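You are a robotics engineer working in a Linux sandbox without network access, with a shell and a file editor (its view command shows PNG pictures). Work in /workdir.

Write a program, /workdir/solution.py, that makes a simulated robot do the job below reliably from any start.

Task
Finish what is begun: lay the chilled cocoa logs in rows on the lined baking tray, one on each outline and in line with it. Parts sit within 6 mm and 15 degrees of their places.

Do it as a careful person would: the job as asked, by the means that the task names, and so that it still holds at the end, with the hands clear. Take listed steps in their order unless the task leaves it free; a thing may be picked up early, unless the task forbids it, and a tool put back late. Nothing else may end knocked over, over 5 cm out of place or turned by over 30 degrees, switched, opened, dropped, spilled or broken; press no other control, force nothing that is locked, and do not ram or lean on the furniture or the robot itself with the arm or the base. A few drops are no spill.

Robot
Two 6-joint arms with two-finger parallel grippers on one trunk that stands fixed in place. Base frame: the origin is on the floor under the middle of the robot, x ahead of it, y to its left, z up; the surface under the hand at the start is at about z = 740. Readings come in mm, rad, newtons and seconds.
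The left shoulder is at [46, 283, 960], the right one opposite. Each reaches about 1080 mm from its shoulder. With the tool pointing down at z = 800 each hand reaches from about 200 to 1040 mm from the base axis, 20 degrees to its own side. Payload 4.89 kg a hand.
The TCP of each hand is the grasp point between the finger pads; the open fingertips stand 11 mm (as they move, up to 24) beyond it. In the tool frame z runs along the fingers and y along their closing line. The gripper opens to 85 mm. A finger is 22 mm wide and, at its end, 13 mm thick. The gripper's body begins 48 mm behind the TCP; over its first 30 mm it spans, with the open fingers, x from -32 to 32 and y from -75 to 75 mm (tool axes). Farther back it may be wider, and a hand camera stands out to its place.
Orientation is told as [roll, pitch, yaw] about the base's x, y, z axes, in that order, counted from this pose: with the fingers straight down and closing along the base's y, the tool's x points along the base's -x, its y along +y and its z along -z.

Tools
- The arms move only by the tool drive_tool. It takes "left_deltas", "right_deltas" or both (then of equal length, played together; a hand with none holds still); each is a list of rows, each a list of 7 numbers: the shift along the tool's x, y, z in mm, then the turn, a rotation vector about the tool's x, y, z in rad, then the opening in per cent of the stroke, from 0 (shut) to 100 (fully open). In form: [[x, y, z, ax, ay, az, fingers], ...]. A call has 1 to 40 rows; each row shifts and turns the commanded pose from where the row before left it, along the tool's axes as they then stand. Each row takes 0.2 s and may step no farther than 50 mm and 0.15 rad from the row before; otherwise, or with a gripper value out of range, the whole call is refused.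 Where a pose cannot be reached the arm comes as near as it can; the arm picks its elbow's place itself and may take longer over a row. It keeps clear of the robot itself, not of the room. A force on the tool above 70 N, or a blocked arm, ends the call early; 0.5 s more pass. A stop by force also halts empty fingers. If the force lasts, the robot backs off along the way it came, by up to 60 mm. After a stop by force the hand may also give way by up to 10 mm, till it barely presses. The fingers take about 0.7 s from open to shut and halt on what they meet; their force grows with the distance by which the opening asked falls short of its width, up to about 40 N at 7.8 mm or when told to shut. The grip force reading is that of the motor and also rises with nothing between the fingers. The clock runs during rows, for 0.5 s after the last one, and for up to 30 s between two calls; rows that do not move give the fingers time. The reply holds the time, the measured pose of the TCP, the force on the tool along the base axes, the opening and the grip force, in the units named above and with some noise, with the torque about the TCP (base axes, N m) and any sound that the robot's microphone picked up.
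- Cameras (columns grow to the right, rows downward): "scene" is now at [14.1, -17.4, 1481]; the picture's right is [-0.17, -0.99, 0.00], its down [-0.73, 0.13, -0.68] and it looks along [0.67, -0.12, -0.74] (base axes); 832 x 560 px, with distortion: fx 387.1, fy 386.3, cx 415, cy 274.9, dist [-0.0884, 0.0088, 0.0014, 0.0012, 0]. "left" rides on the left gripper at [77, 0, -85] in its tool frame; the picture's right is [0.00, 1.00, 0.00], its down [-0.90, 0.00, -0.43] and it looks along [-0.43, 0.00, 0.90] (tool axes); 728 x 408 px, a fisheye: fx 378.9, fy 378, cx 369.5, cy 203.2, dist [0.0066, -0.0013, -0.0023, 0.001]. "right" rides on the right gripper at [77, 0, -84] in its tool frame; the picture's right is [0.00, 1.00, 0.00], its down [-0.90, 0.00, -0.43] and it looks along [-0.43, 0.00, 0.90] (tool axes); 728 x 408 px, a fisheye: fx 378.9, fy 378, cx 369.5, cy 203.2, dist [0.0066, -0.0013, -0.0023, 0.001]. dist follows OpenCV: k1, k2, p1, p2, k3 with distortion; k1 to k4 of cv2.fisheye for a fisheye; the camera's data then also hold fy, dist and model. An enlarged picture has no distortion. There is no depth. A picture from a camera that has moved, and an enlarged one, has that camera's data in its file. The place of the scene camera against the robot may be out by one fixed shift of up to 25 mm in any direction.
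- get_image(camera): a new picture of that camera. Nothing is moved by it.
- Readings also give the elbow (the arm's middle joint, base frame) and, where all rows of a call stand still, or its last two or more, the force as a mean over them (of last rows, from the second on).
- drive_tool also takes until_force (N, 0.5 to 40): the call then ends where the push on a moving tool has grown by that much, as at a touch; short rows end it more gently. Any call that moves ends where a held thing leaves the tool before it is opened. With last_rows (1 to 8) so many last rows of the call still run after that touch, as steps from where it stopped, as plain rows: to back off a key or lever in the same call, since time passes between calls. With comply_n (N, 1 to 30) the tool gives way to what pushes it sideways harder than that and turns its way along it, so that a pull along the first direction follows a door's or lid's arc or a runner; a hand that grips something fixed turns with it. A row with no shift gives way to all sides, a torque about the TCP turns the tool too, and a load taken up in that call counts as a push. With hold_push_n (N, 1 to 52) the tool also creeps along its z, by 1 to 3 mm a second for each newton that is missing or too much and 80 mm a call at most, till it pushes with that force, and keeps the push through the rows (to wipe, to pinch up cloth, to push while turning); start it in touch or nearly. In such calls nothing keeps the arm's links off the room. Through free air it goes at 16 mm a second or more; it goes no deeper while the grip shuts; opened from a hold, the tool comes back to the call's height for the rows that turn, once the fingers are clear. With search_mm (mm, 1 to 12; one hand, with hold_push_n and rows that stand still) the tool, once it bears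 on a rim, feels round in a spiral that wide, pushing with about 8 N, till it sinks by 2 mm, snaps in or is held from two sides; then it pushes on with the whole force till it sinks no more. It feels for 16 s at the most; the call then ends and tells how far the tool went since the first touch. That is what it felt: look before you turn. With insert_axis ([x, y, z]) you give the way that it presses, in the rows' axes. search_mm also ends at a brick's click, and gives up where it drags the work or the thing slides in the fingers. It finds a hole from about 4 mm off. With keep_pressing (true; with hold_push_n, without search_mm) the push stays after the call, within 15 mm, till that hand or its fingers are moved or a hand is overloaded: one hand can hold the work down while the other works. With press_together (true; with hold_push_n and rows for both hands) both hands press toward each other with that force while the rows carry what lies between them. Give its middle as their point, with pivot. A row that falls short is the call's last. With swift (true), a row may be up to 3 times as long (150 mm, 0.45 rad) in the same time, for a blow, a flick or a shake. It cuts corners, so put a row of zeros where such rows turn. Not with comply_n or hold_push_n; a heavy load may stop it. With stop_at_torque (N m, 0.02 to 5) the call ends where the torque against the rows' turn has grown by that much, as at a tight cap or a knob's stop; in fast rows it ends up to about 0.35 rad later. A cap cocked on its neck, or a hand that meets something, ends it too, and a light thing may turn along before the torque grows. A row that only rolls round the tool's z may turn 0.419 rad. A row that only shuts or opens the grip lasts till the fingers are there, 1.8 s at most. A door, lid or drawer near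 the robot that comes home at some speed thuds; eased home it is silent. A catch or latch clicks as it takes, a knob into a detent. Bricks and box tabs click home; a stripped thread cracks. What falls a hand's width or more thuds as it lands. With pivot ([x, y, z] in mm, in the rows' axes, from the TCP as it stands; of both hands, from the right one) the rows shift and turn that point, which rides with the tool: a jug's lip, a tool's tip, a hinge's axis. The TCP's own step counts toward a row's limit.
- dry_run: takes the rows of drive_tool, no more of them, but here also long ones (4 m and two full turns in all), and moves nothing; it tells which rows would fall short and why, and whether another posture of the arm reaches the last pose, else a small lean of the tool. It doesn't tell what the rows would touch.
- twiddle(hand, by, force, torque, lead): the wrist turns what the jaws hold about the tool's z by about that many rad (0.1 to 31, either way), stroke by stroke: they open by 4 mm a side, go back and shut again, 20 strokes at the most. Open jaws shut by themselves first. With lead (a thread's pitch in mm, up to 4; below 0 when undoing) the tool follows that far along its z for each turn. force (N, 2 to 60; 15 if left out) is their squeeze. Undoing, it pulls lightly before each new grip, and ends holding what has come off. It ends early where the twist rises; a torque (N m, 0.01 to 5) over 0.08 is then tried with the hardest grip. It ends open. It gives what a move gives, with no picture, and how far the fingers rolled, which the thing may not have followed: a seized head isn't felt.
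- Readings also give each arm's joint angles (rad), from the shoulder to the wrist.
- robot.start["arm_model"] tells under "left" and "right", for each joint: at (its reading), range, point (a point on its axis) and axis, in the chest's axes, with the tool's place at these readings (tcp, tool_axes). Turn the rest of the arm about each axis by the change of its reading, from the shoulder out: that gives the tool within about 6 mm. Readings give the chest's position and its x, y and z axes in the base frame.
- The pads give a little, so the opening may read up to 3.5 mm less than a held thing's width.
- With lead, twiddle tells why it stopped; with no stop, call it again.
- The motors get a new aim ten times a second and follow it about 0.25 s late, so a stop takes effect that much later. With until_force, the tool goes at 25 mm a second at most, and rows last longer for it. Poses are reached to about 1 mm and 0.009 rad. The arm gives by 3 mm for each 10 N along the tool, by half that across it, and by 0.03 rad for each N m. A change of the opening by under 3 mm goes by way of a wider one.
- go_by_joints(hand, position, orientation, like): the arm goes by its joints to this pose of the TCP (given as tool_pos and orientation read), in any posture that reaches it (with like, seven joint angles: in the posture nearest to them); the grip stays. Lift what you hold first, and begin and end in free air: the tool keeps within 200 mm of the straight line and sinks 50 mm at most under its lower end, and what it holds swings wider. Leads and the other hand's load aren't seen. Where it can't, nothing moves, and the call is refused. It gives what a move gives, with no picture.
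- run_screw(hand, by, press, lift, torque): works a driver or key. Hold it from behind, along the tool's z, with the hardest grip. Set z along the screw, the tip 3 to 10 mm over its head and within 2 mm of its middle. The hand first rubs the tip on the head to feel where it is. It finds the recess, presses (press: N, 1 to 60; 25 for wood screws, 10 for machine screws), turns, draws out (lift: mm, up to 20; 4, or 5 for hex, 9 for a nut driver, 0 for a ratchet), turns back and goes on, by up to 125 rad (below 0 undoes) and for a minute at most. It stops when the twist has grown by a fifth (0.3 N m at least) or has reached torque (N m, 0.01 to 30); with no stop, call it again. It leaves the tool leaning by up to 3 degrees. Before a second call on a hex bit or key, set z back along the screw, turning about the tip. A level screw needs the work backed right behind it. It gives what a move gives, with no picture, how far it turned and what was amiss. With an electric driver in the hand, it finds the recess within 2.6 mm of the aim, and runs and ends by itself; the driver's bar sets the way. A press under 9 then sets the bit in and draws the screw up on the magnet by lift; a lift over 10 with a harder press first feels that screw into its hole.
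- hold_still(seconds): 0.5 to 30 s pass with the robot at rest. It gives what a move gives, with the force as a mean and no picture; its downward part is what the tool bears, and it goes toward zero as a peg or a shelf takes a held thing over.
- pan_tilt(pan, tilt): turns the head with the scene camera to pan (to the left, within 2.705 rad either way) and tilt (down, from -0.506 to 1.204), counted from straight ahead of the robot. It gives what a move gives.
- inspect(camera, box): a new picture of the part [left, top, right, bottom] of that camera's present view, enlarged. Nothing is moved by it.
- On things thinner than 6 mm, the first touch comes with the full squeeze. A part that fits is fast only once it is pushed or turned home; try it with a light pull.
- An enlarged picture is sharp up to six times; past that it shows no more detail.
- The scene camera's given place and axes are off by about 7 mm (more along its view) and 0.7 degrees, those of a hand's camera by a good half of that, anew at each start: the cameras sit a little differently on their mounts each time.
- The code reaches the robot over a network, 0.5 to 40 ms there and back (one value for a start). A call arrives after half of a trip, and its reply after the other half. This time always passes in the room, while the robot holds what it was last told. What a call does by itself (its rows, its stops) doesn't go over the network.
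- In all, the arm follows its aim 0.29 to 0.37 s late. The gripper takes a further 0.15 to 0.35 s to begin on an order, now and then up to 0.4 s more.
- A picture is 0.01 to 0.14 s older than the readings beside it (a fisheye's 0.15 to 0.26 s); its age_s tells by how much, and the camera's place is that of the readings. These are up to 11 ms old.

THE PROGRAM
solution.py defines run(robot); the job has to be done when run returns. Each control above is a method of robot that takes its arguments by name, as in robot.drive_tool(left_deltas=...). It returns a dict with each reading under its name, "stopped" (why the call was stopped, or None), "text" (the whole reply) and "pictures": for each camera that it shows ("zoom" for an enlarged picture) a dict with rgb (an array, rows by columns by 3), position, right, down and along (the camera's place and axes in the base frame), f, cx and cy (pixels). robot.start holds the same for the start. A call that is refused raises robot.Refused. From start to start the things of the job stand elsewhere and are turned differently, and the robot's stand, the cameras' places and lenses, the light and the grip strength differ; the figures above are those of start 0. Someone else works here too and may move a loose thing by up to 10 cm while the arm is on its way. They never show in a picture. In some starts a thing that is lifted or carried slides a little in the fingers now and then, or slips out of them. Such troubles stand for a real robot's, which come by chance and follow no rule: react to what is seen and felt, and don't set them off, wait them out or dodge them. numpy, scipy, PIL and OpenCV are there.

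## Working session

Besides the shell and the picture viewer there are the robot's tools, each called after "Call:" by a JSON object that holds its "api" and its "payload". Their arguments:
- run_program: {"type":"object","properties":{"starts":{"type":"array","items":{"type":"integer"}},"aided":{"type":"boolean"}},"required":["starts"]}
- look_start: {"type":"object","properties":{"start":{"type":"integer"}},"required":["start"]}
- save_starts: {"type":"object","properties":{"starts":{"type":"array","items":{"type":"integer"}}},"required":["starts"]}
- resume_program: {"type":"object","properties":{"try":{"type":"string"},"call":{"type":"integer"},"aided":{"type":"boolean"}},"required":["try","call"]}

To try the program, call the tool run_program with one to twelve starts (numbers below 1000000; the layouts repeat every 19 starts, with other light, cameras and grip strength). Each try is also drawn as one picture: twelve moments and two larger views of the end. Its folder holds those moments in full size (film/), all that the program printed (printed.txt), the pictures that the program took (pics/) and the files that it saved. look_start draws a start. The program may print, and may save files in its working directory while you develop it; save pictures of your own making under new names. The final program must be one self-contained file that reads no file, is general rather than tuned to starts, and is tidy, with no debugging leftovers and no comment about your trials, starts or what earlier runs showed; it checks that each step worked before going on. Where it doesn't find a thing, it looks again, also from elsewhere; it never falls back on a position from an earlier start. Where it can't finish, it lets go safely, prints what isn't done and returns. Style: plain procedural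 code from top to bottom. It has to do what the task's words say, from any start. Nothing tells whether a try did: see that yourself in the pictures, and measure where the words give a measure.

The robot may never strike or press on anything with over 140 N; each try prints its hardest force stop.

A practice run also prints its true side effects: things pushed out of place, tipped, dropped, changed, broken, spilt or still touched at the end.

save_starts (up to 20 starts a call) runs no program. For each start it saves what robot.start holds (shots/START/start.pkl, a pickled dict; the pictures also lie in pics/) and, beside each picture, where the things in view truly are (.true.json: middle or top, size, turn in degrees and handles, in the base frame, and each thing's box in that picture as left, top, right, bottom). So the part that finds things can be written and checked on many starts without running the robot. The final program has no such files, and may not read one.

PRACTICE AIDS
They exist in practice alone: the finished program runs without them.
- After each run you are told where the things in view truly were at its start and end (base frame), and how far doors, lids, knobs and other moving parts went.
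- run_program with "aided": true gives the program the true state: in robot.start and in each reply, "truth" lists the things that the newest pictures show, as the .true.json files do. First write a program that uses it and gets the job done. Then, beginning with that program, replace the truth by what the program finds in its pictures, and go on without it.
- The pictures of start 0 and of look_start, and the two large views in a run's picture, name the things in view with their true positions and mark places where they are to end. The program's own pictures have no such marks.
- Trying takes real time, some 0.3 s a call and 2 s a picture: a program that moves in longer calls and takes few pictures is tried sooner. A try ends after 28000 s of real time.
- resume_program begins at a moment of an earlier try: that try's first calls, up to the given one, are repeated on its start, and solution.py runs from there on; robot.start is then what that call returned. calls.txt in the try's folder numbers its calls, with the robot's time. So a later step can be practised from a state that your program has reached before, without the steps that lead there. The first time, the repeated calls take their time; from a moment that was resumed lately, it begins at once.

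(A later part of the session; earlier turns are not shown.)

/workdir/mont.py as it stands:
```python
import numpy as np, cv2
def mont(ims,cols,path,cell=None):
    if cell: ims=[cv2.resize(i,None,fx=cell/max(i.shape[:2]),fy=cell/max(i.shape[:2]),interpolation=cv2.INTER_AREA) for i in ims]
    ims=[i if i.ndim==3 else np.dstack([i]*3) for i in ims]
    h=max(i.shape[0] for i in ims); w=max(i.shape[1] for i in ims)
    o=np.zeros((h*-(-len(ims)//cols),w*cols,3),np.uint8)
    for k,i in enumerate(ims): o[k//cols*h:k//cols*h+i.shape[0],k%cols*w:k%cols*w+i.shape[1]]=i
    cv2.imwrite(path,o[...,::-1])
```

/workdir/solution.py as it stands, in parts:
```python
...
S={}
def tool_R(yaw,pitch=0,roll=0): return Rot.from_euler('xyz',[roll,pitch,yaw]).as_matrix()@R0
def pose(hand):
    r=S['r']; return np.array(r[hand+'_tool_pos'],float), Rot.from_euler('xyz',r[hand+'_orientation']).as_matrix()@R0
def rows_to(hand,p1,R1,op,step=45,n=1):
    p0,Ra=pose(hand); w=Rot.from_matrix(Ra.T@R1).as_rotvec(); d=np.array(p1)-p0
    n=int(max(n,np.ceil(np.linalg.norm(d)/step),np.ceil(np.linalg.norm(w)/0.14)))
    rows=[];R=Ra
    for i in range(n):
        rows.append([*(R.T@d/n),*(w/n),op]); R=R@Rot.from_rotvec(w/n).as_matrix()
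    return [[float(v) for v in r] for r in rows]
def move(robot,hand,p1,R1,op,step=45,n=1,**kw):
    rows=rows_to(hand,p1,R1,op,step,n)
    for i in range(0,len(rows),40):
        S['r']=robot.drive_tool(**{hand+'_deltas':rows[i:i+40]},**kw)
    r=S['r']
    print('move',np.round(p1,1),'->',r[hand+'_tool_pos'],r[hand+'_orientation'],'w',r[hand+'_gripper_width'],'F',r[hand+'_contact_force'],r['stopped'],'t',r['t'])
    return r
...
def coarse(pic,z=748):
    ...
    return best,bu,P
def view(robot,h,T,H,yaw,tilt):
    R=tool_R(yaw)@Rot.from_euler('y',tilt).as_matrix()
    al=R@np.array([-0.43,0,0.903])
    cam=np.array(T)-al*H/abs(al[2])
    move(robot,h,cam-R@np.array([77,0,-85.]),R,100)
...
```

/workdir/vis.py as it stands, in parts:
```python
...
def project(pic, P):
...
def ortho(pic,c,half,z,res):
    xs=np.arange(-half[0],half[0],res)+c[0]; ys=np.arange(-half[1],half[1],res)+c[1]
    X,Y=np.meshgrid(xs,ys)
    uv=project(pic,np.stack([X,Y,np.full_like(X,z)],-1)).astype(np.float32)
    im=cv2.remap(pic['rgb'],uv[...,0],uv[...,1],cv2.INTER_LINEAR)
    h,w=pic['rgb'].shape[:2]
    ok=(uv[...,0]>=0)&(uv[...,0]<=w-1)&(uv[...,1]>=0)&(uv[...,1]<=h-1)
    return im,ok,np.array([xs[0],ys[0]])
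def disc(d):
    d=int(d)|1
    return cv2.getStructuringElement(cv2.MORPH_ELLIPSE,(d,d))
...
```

View /workdir/pics/t.png

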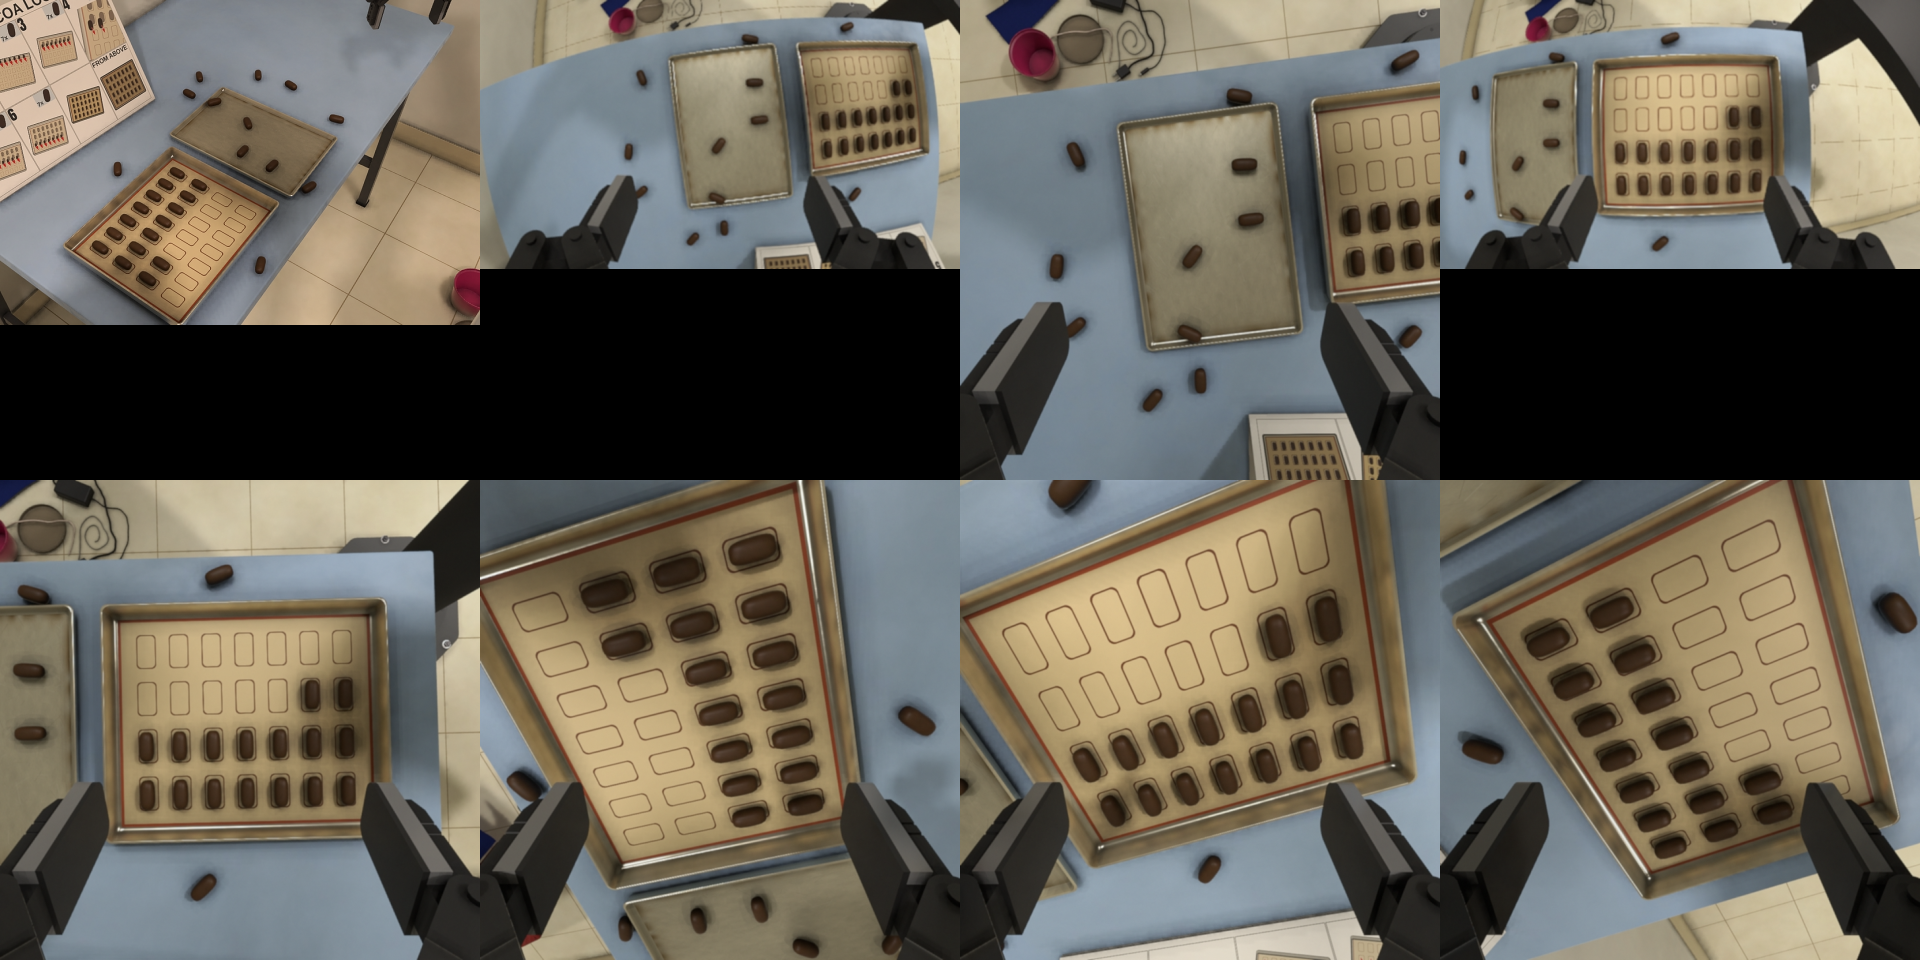

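```bash
cd /workdir; python3 -c "
import pickle
from mont import *
from vis import *
d=pickle.load(open('runs/004_start10/survey.pkl','rb'))
ims=[]
for k,c,z in (('Cz',(383,55),744),('M',(383,55),744),('Fz',(390,-240),750),('scene',(390,-240),750)):
    im,ok,o=ortho(d[k],c,(170,190),z,0.4)
    im=im.copy()
    for t in range(-200,201,20):
        cv2.line(im,(int((t+170)/0.4),0),(int((t+170)/0.4),20 if t else 50),(255,255,0),1)
        cv2.line(im,(0,int((t+190)/0.4)),(20 if t else 50,int((t+190)/0.4)),(255,255,0),1)
    ims.append(im)
mont(ims[:2],2,'pics/t.png'); mont(ims[2:],2,'pics/t2.png')
"
```

```text
(no output)
```

View /workdir/pics/t.png

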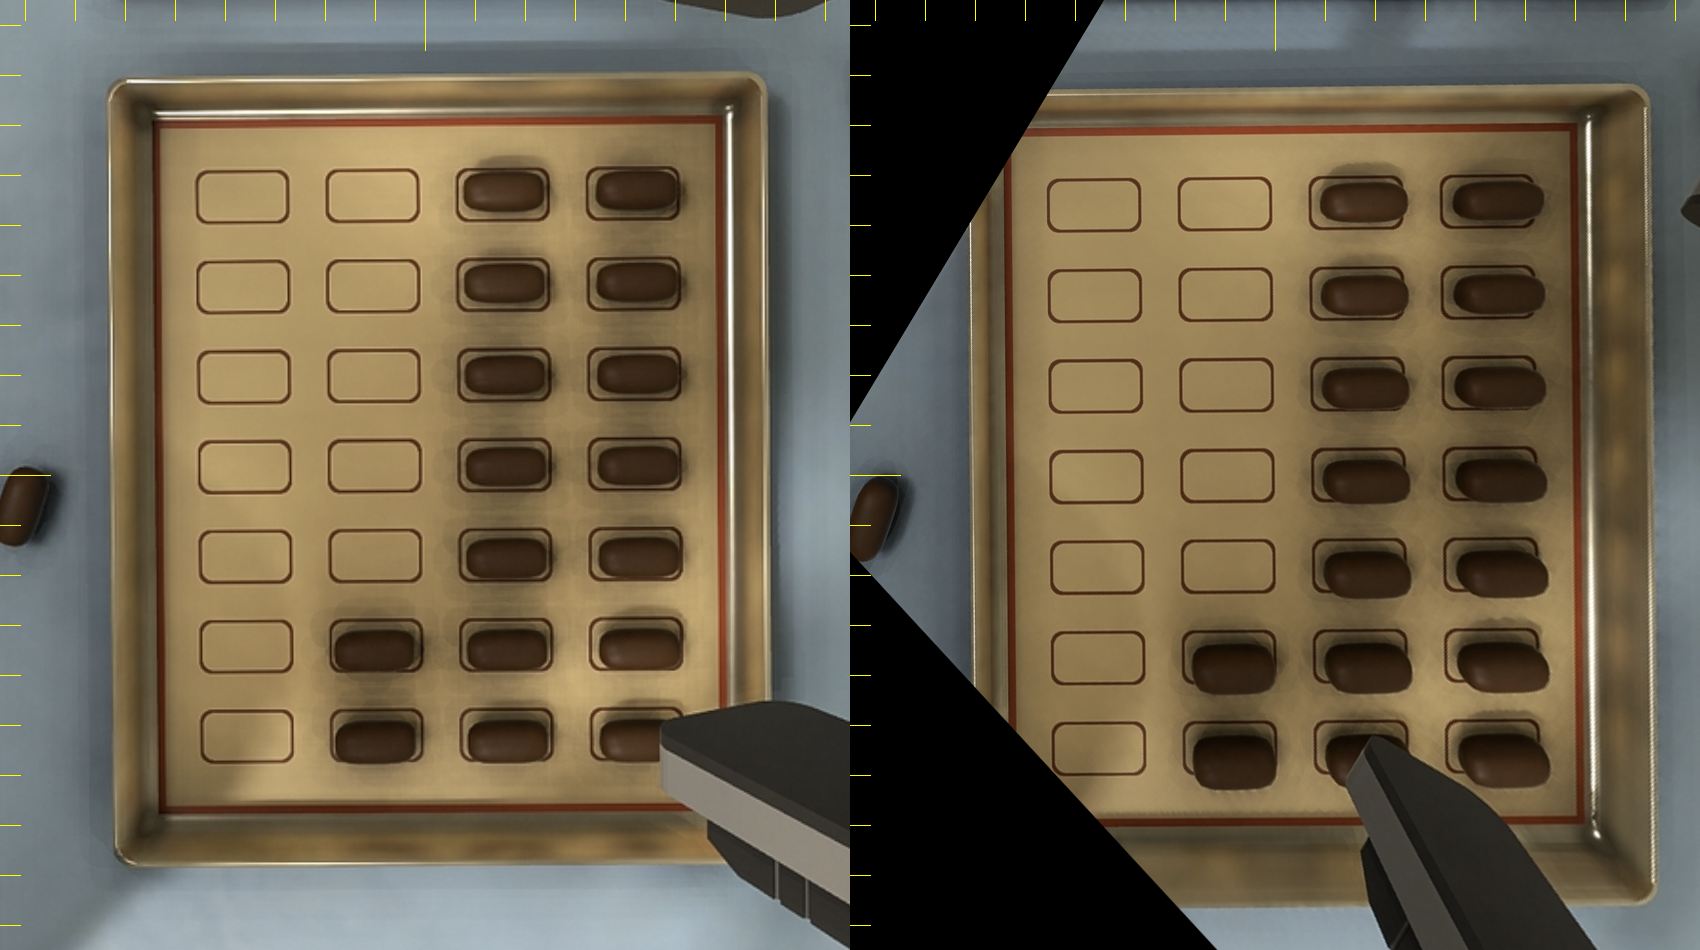

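View /workdir/pics/t2.png

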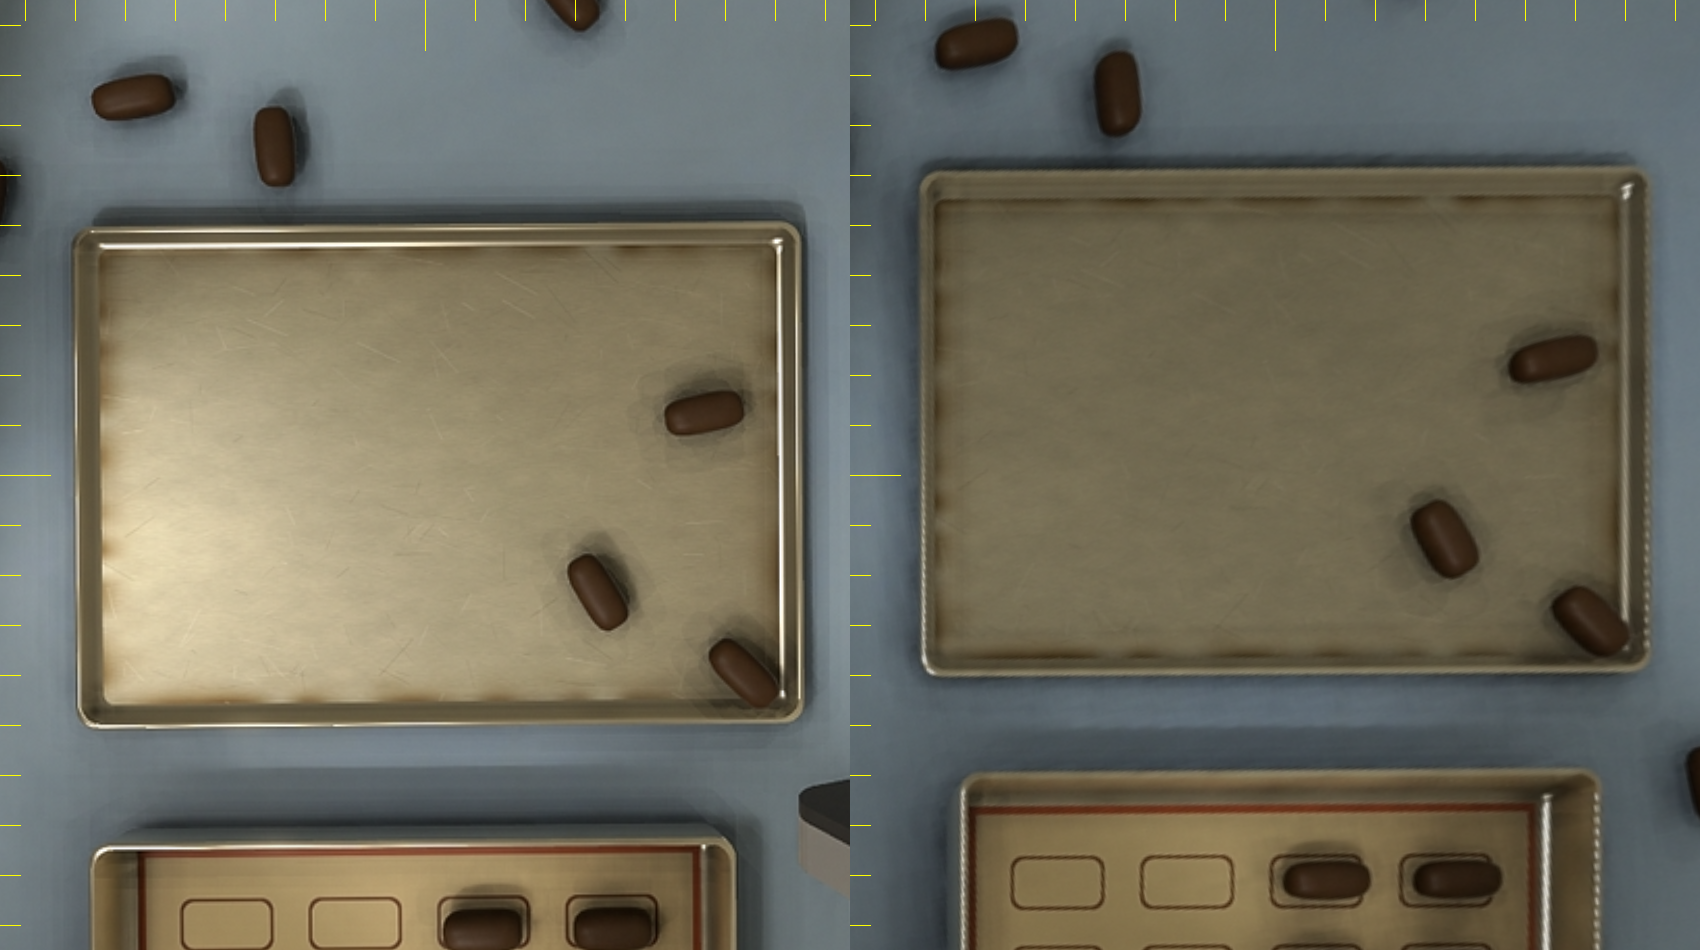

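```bash
cd /workdir; cat > vis2.py <<'EOF'
from vis import *
from scipy.spatial.transform import Rotation as Rot
from scipy.optimize import least_squares
from scipy.ndimage import map_coordinates, gaussian_filter1d
def rot2(a): return np.array([[np.cos(a),-np.sin(a)],[np.sin(a),np.cos(a)]])
def rect(hx,hy,step,corner):
    P=[];N=[]
    for s in (-1,1):
        for t in np.linspace(-1,1,max(2,int(2*(hy-corner)/step)+1)): P.append([s*hx,t*(hy-corner)]);N.append([s,0])
        for t in np.linspace(-1,1,max(2,int(2*(hx-corner)/step)+1)): P.append([t*(hx-corner),s*hy]);N.append([0,s])
    return np.array(P,float),np.array(N,float)
SLOTS=np.array([[(c-3)*36,(1.5-r)*52] for r in range(4) for c in range(7)],float)
def liner(a=10.4,b=18.4,A=137.5,B=112.5):
    p,n=rect(a,b,5,5.4); P,N=rect(A,B,4,6)
    return np.vstack([p+s for s in SLOTS]+[P]),np.vstack([n]*28+[N])
def lift(xy,z): return np.concatenate([xy,np.broadcast_to(z,xy.shape[:-1])[...,None]],-1)
def world(fr,P): return P@rot2(fr[2]).T+fr[:2]
def back(pic,uv,z):
    d=pic['along']+((uv[...,0]-pic['cx'])/pic['f'])[...,None]*pic['right']+((uv[...,1]-pic['cy'])/pic['f'])[...,None]*pic['down']
    return (pic['position']+d*((z-pic['position'][2])/d[...,2])[...,None])[...,:2]
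def mounted(pic,m):
    A=np.array([pic['right'],pic['down'],pic['along']]).T
    B=A@Rot.from_rotvec(m[3:6]).as_matrix()
    return dict(pic,position=pic['position']+A@m[:3],right=B[:,0],down=B[:,1],along=B[:,2])
def unhidden(pic,P):
    h,w=pic['rgb'].shape[:2]; uv=project(pic,P)
    ok=(uv[...,0]>=1)&(uv[...,0]<=w-2)&(uv[...,1]>=1)&(uv[...,1]<=h-2)
    if 'tool' in pic:
        p,R=pic['tool']; c=(pic['position']-p)@R; d=(P-pic['position'])@R
        k=-np.minimum(d[...,0],-1e-6)
        ext=24.2-57.15+np.sqrt(57.15**2-(pic['w']/2-6)**2)
        beyond=c[2]+d[...,2]*(c[0]-13)/k>ext+4
        t=np.minimum((c[0]+13)/k,(ext-c[2])/np.maximum(d[...,2],1e-6))
        between=np.abs(c[1]+d[...,1]*t*(1))<pic['w']/2*0.75-4
        ok&=beyond|between
    return ok,uv
def profiles(pic,chan,P,N,z,reach,step=0.25):
    s=np.arange(-reach,reach+step/2,step)
    Q=lift(P[:,None]+N[:,None]*s[:,None],z)
    ok,uv=unhidden(pic,Q)
    return s,map_coordinates(chan,[uv[...,1],uv[...,0]],order=1,mode='nearest'),ok.all(1)
def peak(s,r):
    i=np.clip(r.argmax(1),1,len(s)-2); k=np.arange(len(r))
    a,b,c=r[k,i-1],r[k,i],r[k,i+1]
    return s[i]+(s[1]-s[0])*np.clip((a-c)/(2*np.minimum(a-2*b+c,-1e-9)),-1,1),b
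def line_marks(pic,fr,z,reach,model=None):
    P,N=model or liner()
    W,M=world(fr,P),N@rot2(fr[2]).T
    s,v,ok=profiles(pic,np.log(pic['rgb'][...,1]+8.),W,M,z,reach+2.5)
    v=gaussian_filter1d(v,2,axis=1)
    r=np.minimum(v[:,:-20],v[:,20:])-v[:,10:-10]
    wide=np.arange(len(P))>=28*16
    d,q=peak(s[10:-10],gaussian_filter1d(r,1.5,axis=1))
    good=ok&(q>0.1)&(np.abs(d)<reach-0.3)
    return np.flatnonzero(good),project(pic,lift(W+M*d[:,None],z))[good],ok.sum()
def line_miss(pic,fr,z,idx,uv,model=None):
    P,N=model or liner()
    return (((back(pic,uv,z)-fr[:2])@rot2(fr[2])-P[idx])*N[idx]).sum(1)
def find_liner(pic,c,z,half=300):
    im,ok,o=ortho(pic,c,(half,half),z,1.)
    g=im[...,1].astype(np.float32)+8
    r=np.clip(1-g/cv2.morphologyEx(g,cv2.MORPH_CLOSE,disc(7)),0,0.3)*cv2.erode(ok.astype(np.uint8),disc(9))
    r=cv2.GaussianBlur(r,(0,0),1.5); r=(r-cv2.GaussianBlur(r,(0,0),6))[::2,::2]
    r=cv2.copyMakeBorder(r,92,92,92,92,cv2.BORDER_CONSTANT)
    P,N=liner(); best=(-1,)
    for a in np.radians(np.arange(0,180,1.5)):
        T=np.zeros((185,185),np.float32); q=np.round(P@rot2(a).T/2+92).astype(int); T[q[:,1],q[:,0]]=1
        _,sc,_,at=cv2.minMaxLoc(cv2.matchTemplate(r,T,cv2.TM_CCORR))
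        if sc>best[0]: best=(sc,np.array([*(o+np.array(at)*2),a]))
    return best[0]/len(P),best[1]
def fit_liner(pic,fr,z,model=None):
    for reach in (5,2.5):
        idx,uv,n=line_marks(pic,fr,z,reach,model)
        fr=least_squares(lambda f:line_miss(pic,f,z,idx,uv,model),fr,loss='cauchy',f_scale=0.6,x_scale=[1,1,.01]).x
    e=line_miss(pic,fr,z,idx,uv,model)
    return fr,idx,uv,(np.abs(e)<1).sum(),n
EOF
cat > t1.py <<'EOF'
from vis2 import *
import pickle,time,json
np.set_printoptions(precision=3,suppress=True,linewidth=150)
for st,C in ((0,None),(10,None)):
    d=pickle.load(open(f'runs/004_start{st}/survey.pkl','rb'))
    T=np.array([t['centre'] for t in json.load(open(f'shots/{st}/pics/000_scene.true.json'))['things']])
    C=T[:14].mean(0)[:2]+(T[7:14].mean(0)-T[:7].mean(0))[:2]
    print('true',C)
    obs=[]
    for k in ('Cz','A','M','B'):
        t=time.time(); sc,fr=find_liner(d[k],C+[30,20],744); 
        if np.sin(fr[2])>0: fr[2]-=np.pi
        fr2,idx,uv,g,n=fit_liner(d[k],fr,744)
        print(k,round(sc,3),fr,fr2,len(idx),g,n,round(time.time()-t,2)); obs.append((d[k],idx,uv))
    def res(x,sel=range(4)):
        mod=liner() if len(x)==10 else None
        out=[]
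        for i in sel:
            p,idx,uv=obs[i]
            P,N=liner(); 
            if len(x)>10:
                big=np.arange(len(P))>=len(P)-len(rect(137.5,112.5,4,6)[0])
                P=P+N*np.where(big,np.abs(N)@x[12:14],np.abs(N)@x[10:12])[:,None]
            out.append(line_miss(mounted(p,x[:6]),x[6:9],x[9],idx,uv,(P,N)))
        return np.concatenate(out+[x[:3]/30,x[3:6]/0.05])
    for x0,sel in ((np.r_[np.zeros(6),fr2,744,0,0,0,0],range(4)),(np.r_[np.zeros(6),fr2,744,0,0,0,0],[1,2,3]),(np.r_[np.zeros(6),fr2,744,0,0,0,0],[0,1,3])):
        r=least_squares(res,x0,loss='cauchy',f_scale=0.3,x_scale='jac',args=(sel,))
        print(r.x,np.median(np.abs(r.fun)))
EOF
python3 t1.py
```

```text
true [550.214 -79.   ]
Cz 0.062 [552.214 -77.     -0.785] [551.96  -77.348  -0.788] 483 407 651 0.76
A 0.051 [548.214 -81.     -0.785] [548.805 -80.375  -0.79 ] 442 330 637 0.43
M 0.059 [552.214 -79.     -0.785] [551.293 -79.955  -0.783] 512 432 664 0.34
B 0.051 [552.214 -77.     -0.785] [551.925 -76.99   -0.79 ] 451 356 647 0.39
[  0.     -0.      0.      0.      0.      0.    551.925 -76.99   -0.79  744.     -0.     -0.      0.      1.252] 0.6903600555313325
[  0.     -0.      0.      0.      0.      0.    551.925 -76.99   -0.79  744.     -0.     -0.      0.      1.197] 1.0498361652913388
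[  0.     -0.      0.      0.      0.      0.    551.925 -76.99   -0.79  744.     -0.     -0.      0.      1.329] 0.5075028959964012
true [383.  55.]
Cz 0.082 [389.     51.     -1.571] [388.744  50.956  -1.579] 585 580 658 0.51
A 0.06 [383.     49.     -1.571] [383.319  49.136  -1.579] 572 385 667 0.46
M 0.057 [389.     55.     -1.571] [389.722  54.652  -1.581] 534 432 614 0.45
B 0.053 [383.     61.     -1.571] [383.903  61.467  -1.577] 497 373 599 0.54
[  0.     -0.      0.      0.      0.     -0.    383.903  61.467  -1.577 744.     -0.     -0.      1.701   1.539] 5.878579998305572
[  0.     -0.      0.      0.      0.     -0.    383.903  61.467  -1.577 744.     -0.     -0.      0.492   0.644] 5.6468356163088345
[  0.     -0.      0.      0.      0.     -0.    383.903  61.467  -1.577 744.     -0.     -0.      0.447   0.653] 4.651130927545843
```

```bash
cd /workdir; python3 - <<'EOF'
s=open('vis2.py').read()
s+='''
def solve(miss,x0,spread,soft):
    """Robust least squares; spread is how far each unknown is expected to lie from x0."""
    x0=np.array(x0,float); spread=np.array(spread,float); x=x0.copy()
    for scale in soft*np.array([16,8,4,2,1,1,1,1]):
        e=miss(x)
        J=np.stack([(miss(x+d*1e-3)-e)/1e-3 for d in np.diag(spread)],1)
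        w=1/(scale**2+e**2)
        x=x-spread*np.linalg.solve(J.T@(J*w[:,None])+np.eye(len(x)),J.T@(w*e)+(x-x0)/spread)
    return x
'''
s=s.replace("fr=least_squares(lambda f:line_miss(pic,f,z,idx,uv,model),fr,loss='cauchy',f_scale=0.6,x_scale=[1,1,.01]).x","fr=solve(lambda f:line_miss(pic,f,z,idx,uv,model),fr,[5,5,.05],0.6)")
open('vis2.py','w').write(s)
s=open('t1.py').read()
s=s.replace("+[x[:3]/30,x[3:6]/0.05]","")
s=s.replace("r=least_squares(res,x0,loss='cauchy',f_scale=0.3,x_scale='jac',args=(sel,))\n        print(r.x,np.median(np.abs(r.fun)))","x=solve(lambda x:res(x,sel),x0,[4,4,4,.01,.01,.01,10,10,.1,10,2,2,2,2],0.3)\n        print(x,np.median(np.abs(res(x,sel))))")
open('t1.py','w').write(s)
EOF
python3 t1.py
```

```text
true [550.214 -79.   ]
Cz 0.062 [552.214 -77.     -0.785] [551.971 -77.346  -0.788] 482 406 651 0.93
A 0.051 [548.214 -81.     -0.785] [548.824 -80.349  -0.789] 445 331 637 0.47
M 0.059 [552.214 -79.     -0.785] [551.305 -79.957  -0.783] 513 434 664 0.48
B 0.051 [552.214 -77.     -0.785] [551.964 -76.948  -0.79 ] 451 361 647 0.46
[  4.578   0.781   2.43    0.007  -0.009   0.017 550.149 -77.848  -0.806 743.509  -0.228  -0.229   0.018   0.331] 0.11549624238014644
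[ -0.608   1.515   0.358   0.007   0.009  -0.02  550.504 -78.73   -0.765 745.737  -0.23   -0.232   0.018   0.301] 0.11526002116055167
[  4.766   0.677   2.15    0.006  -0.009   0.019 550.258 -77.831  -0.809 743.692  -0.228  -0.231  -0.101   0.268] 0.10419760402278655
true [383.  55.]
Cz 0.082 [389.     51.     -1.571] [388.744  50.956  -1.579] 585 580 658 0.49
A 0.06 [383.     49.     -1.571] [383.378  49.126  -1.579] 572 369 667 0.44
M 0.057 [389.     55.     -1.571] [389.767  54.657  -1.581] 534 440 614 0.46
B 0.053 [383.     61.     -1.571] [383.907  61.538  -1.578] 503 372 599 0.42
[  2.443  -3.829   0.028   0.003   0.004  -0.008 383.366  54.893  -1.571 744.025  -0.168  -0.235  -0.048   0.207] 0.10428392767120442
[ 11.379  -1.181  -4.669   0.003  -0.026   0.054 385.781  56.934  -1.639 749.458  -0.167  -0.239  -0.062   0.178] 0.08834418258051357
[  2.011  -4.419   0.683   0.002   0.005  -0.01  383.16   54.861  -1.568 743.483  -0.174  -0.213  -0.045   0.142] 0.06768408078658439
```

```bash
cd /workdir
python3 - <<'EOF'
s=open('solution.py').read()
s=s[:s.index('def view(')]
s=s.replace("    rows=rows_to(hand,p1,R1,op,step,n)\n","    rows=rows_to(hand,p1,R1,op,step,n)+[[0,0,0,0,0,0,op]]*2\n").replace("    print('move'","    if r['stopped']: print('move'")
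s+='''
def view(robot,h,cam,yaw,tilt):
    R=tool_R(yaw)@Rot.from_euler('y',tilt).as_matrix()
    move(robot,h,np.array(cam)-R@np.array([77,0,-85.]),R,100)
def snap(robot,h,name,box=None):
    if box is None: p=robot.get_image(camera=h)['pictures'][h]
    else: p=robot.inspect(camera=h,box=box)['pictures']['zoom']
    if h!='scene': p['tool']=pose('right'); p['w']=S['r']['right_gripper_width']
    S['pics'][name]=p
    return p
def run(robot):
    S['r']=robot.start; S['pics']={}
    b,u,P=coarse(robot.start['pictures']['scene'])
    if u[1]>0: u=-u
    v=np.array([-u[1],u[0]])
    C=np.median(b,0)-v*45+u*10
    p,R=pose('left')
    move(robot,'left',[p[0],p[1],1100],R,100)
    move(robot,'left',[330,500,1100],R,100)
    h='right'
    p,R=pose(h)
    move(robot,h,[p[0],p[1],1100],R,100)
    yt=np.arctan2(v[1],v[0])
    Z=[166,0,574,408]
    view(robot,h,[*(C+u*290-v*130),1200],yt,0)
    snap(robot,h,'F',Z)
    view(robot,h,[*(C+u*175),1110],yt-np.pi/2,0)
    snap(robot,h,'G',Z)
    view(robot,h,[*(C-u*90),1040],yt-np.pi/2,0)
    snap(robot,h,'A',Z)
    view(robot,h,[*(C-v*20),1140],yt,0.445)
    snap(robot,h,'C',Z)
    view(robot,h,[*(C+u*175),1060],yt+np.pi/2,0)
    snap(robot,h,'B',Z)
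    pickle.dump(S['pics'],open('survey.pkl','wb'))
'''
open('solution.py','w').write(s)
EOF
```

```text
(no output)
```

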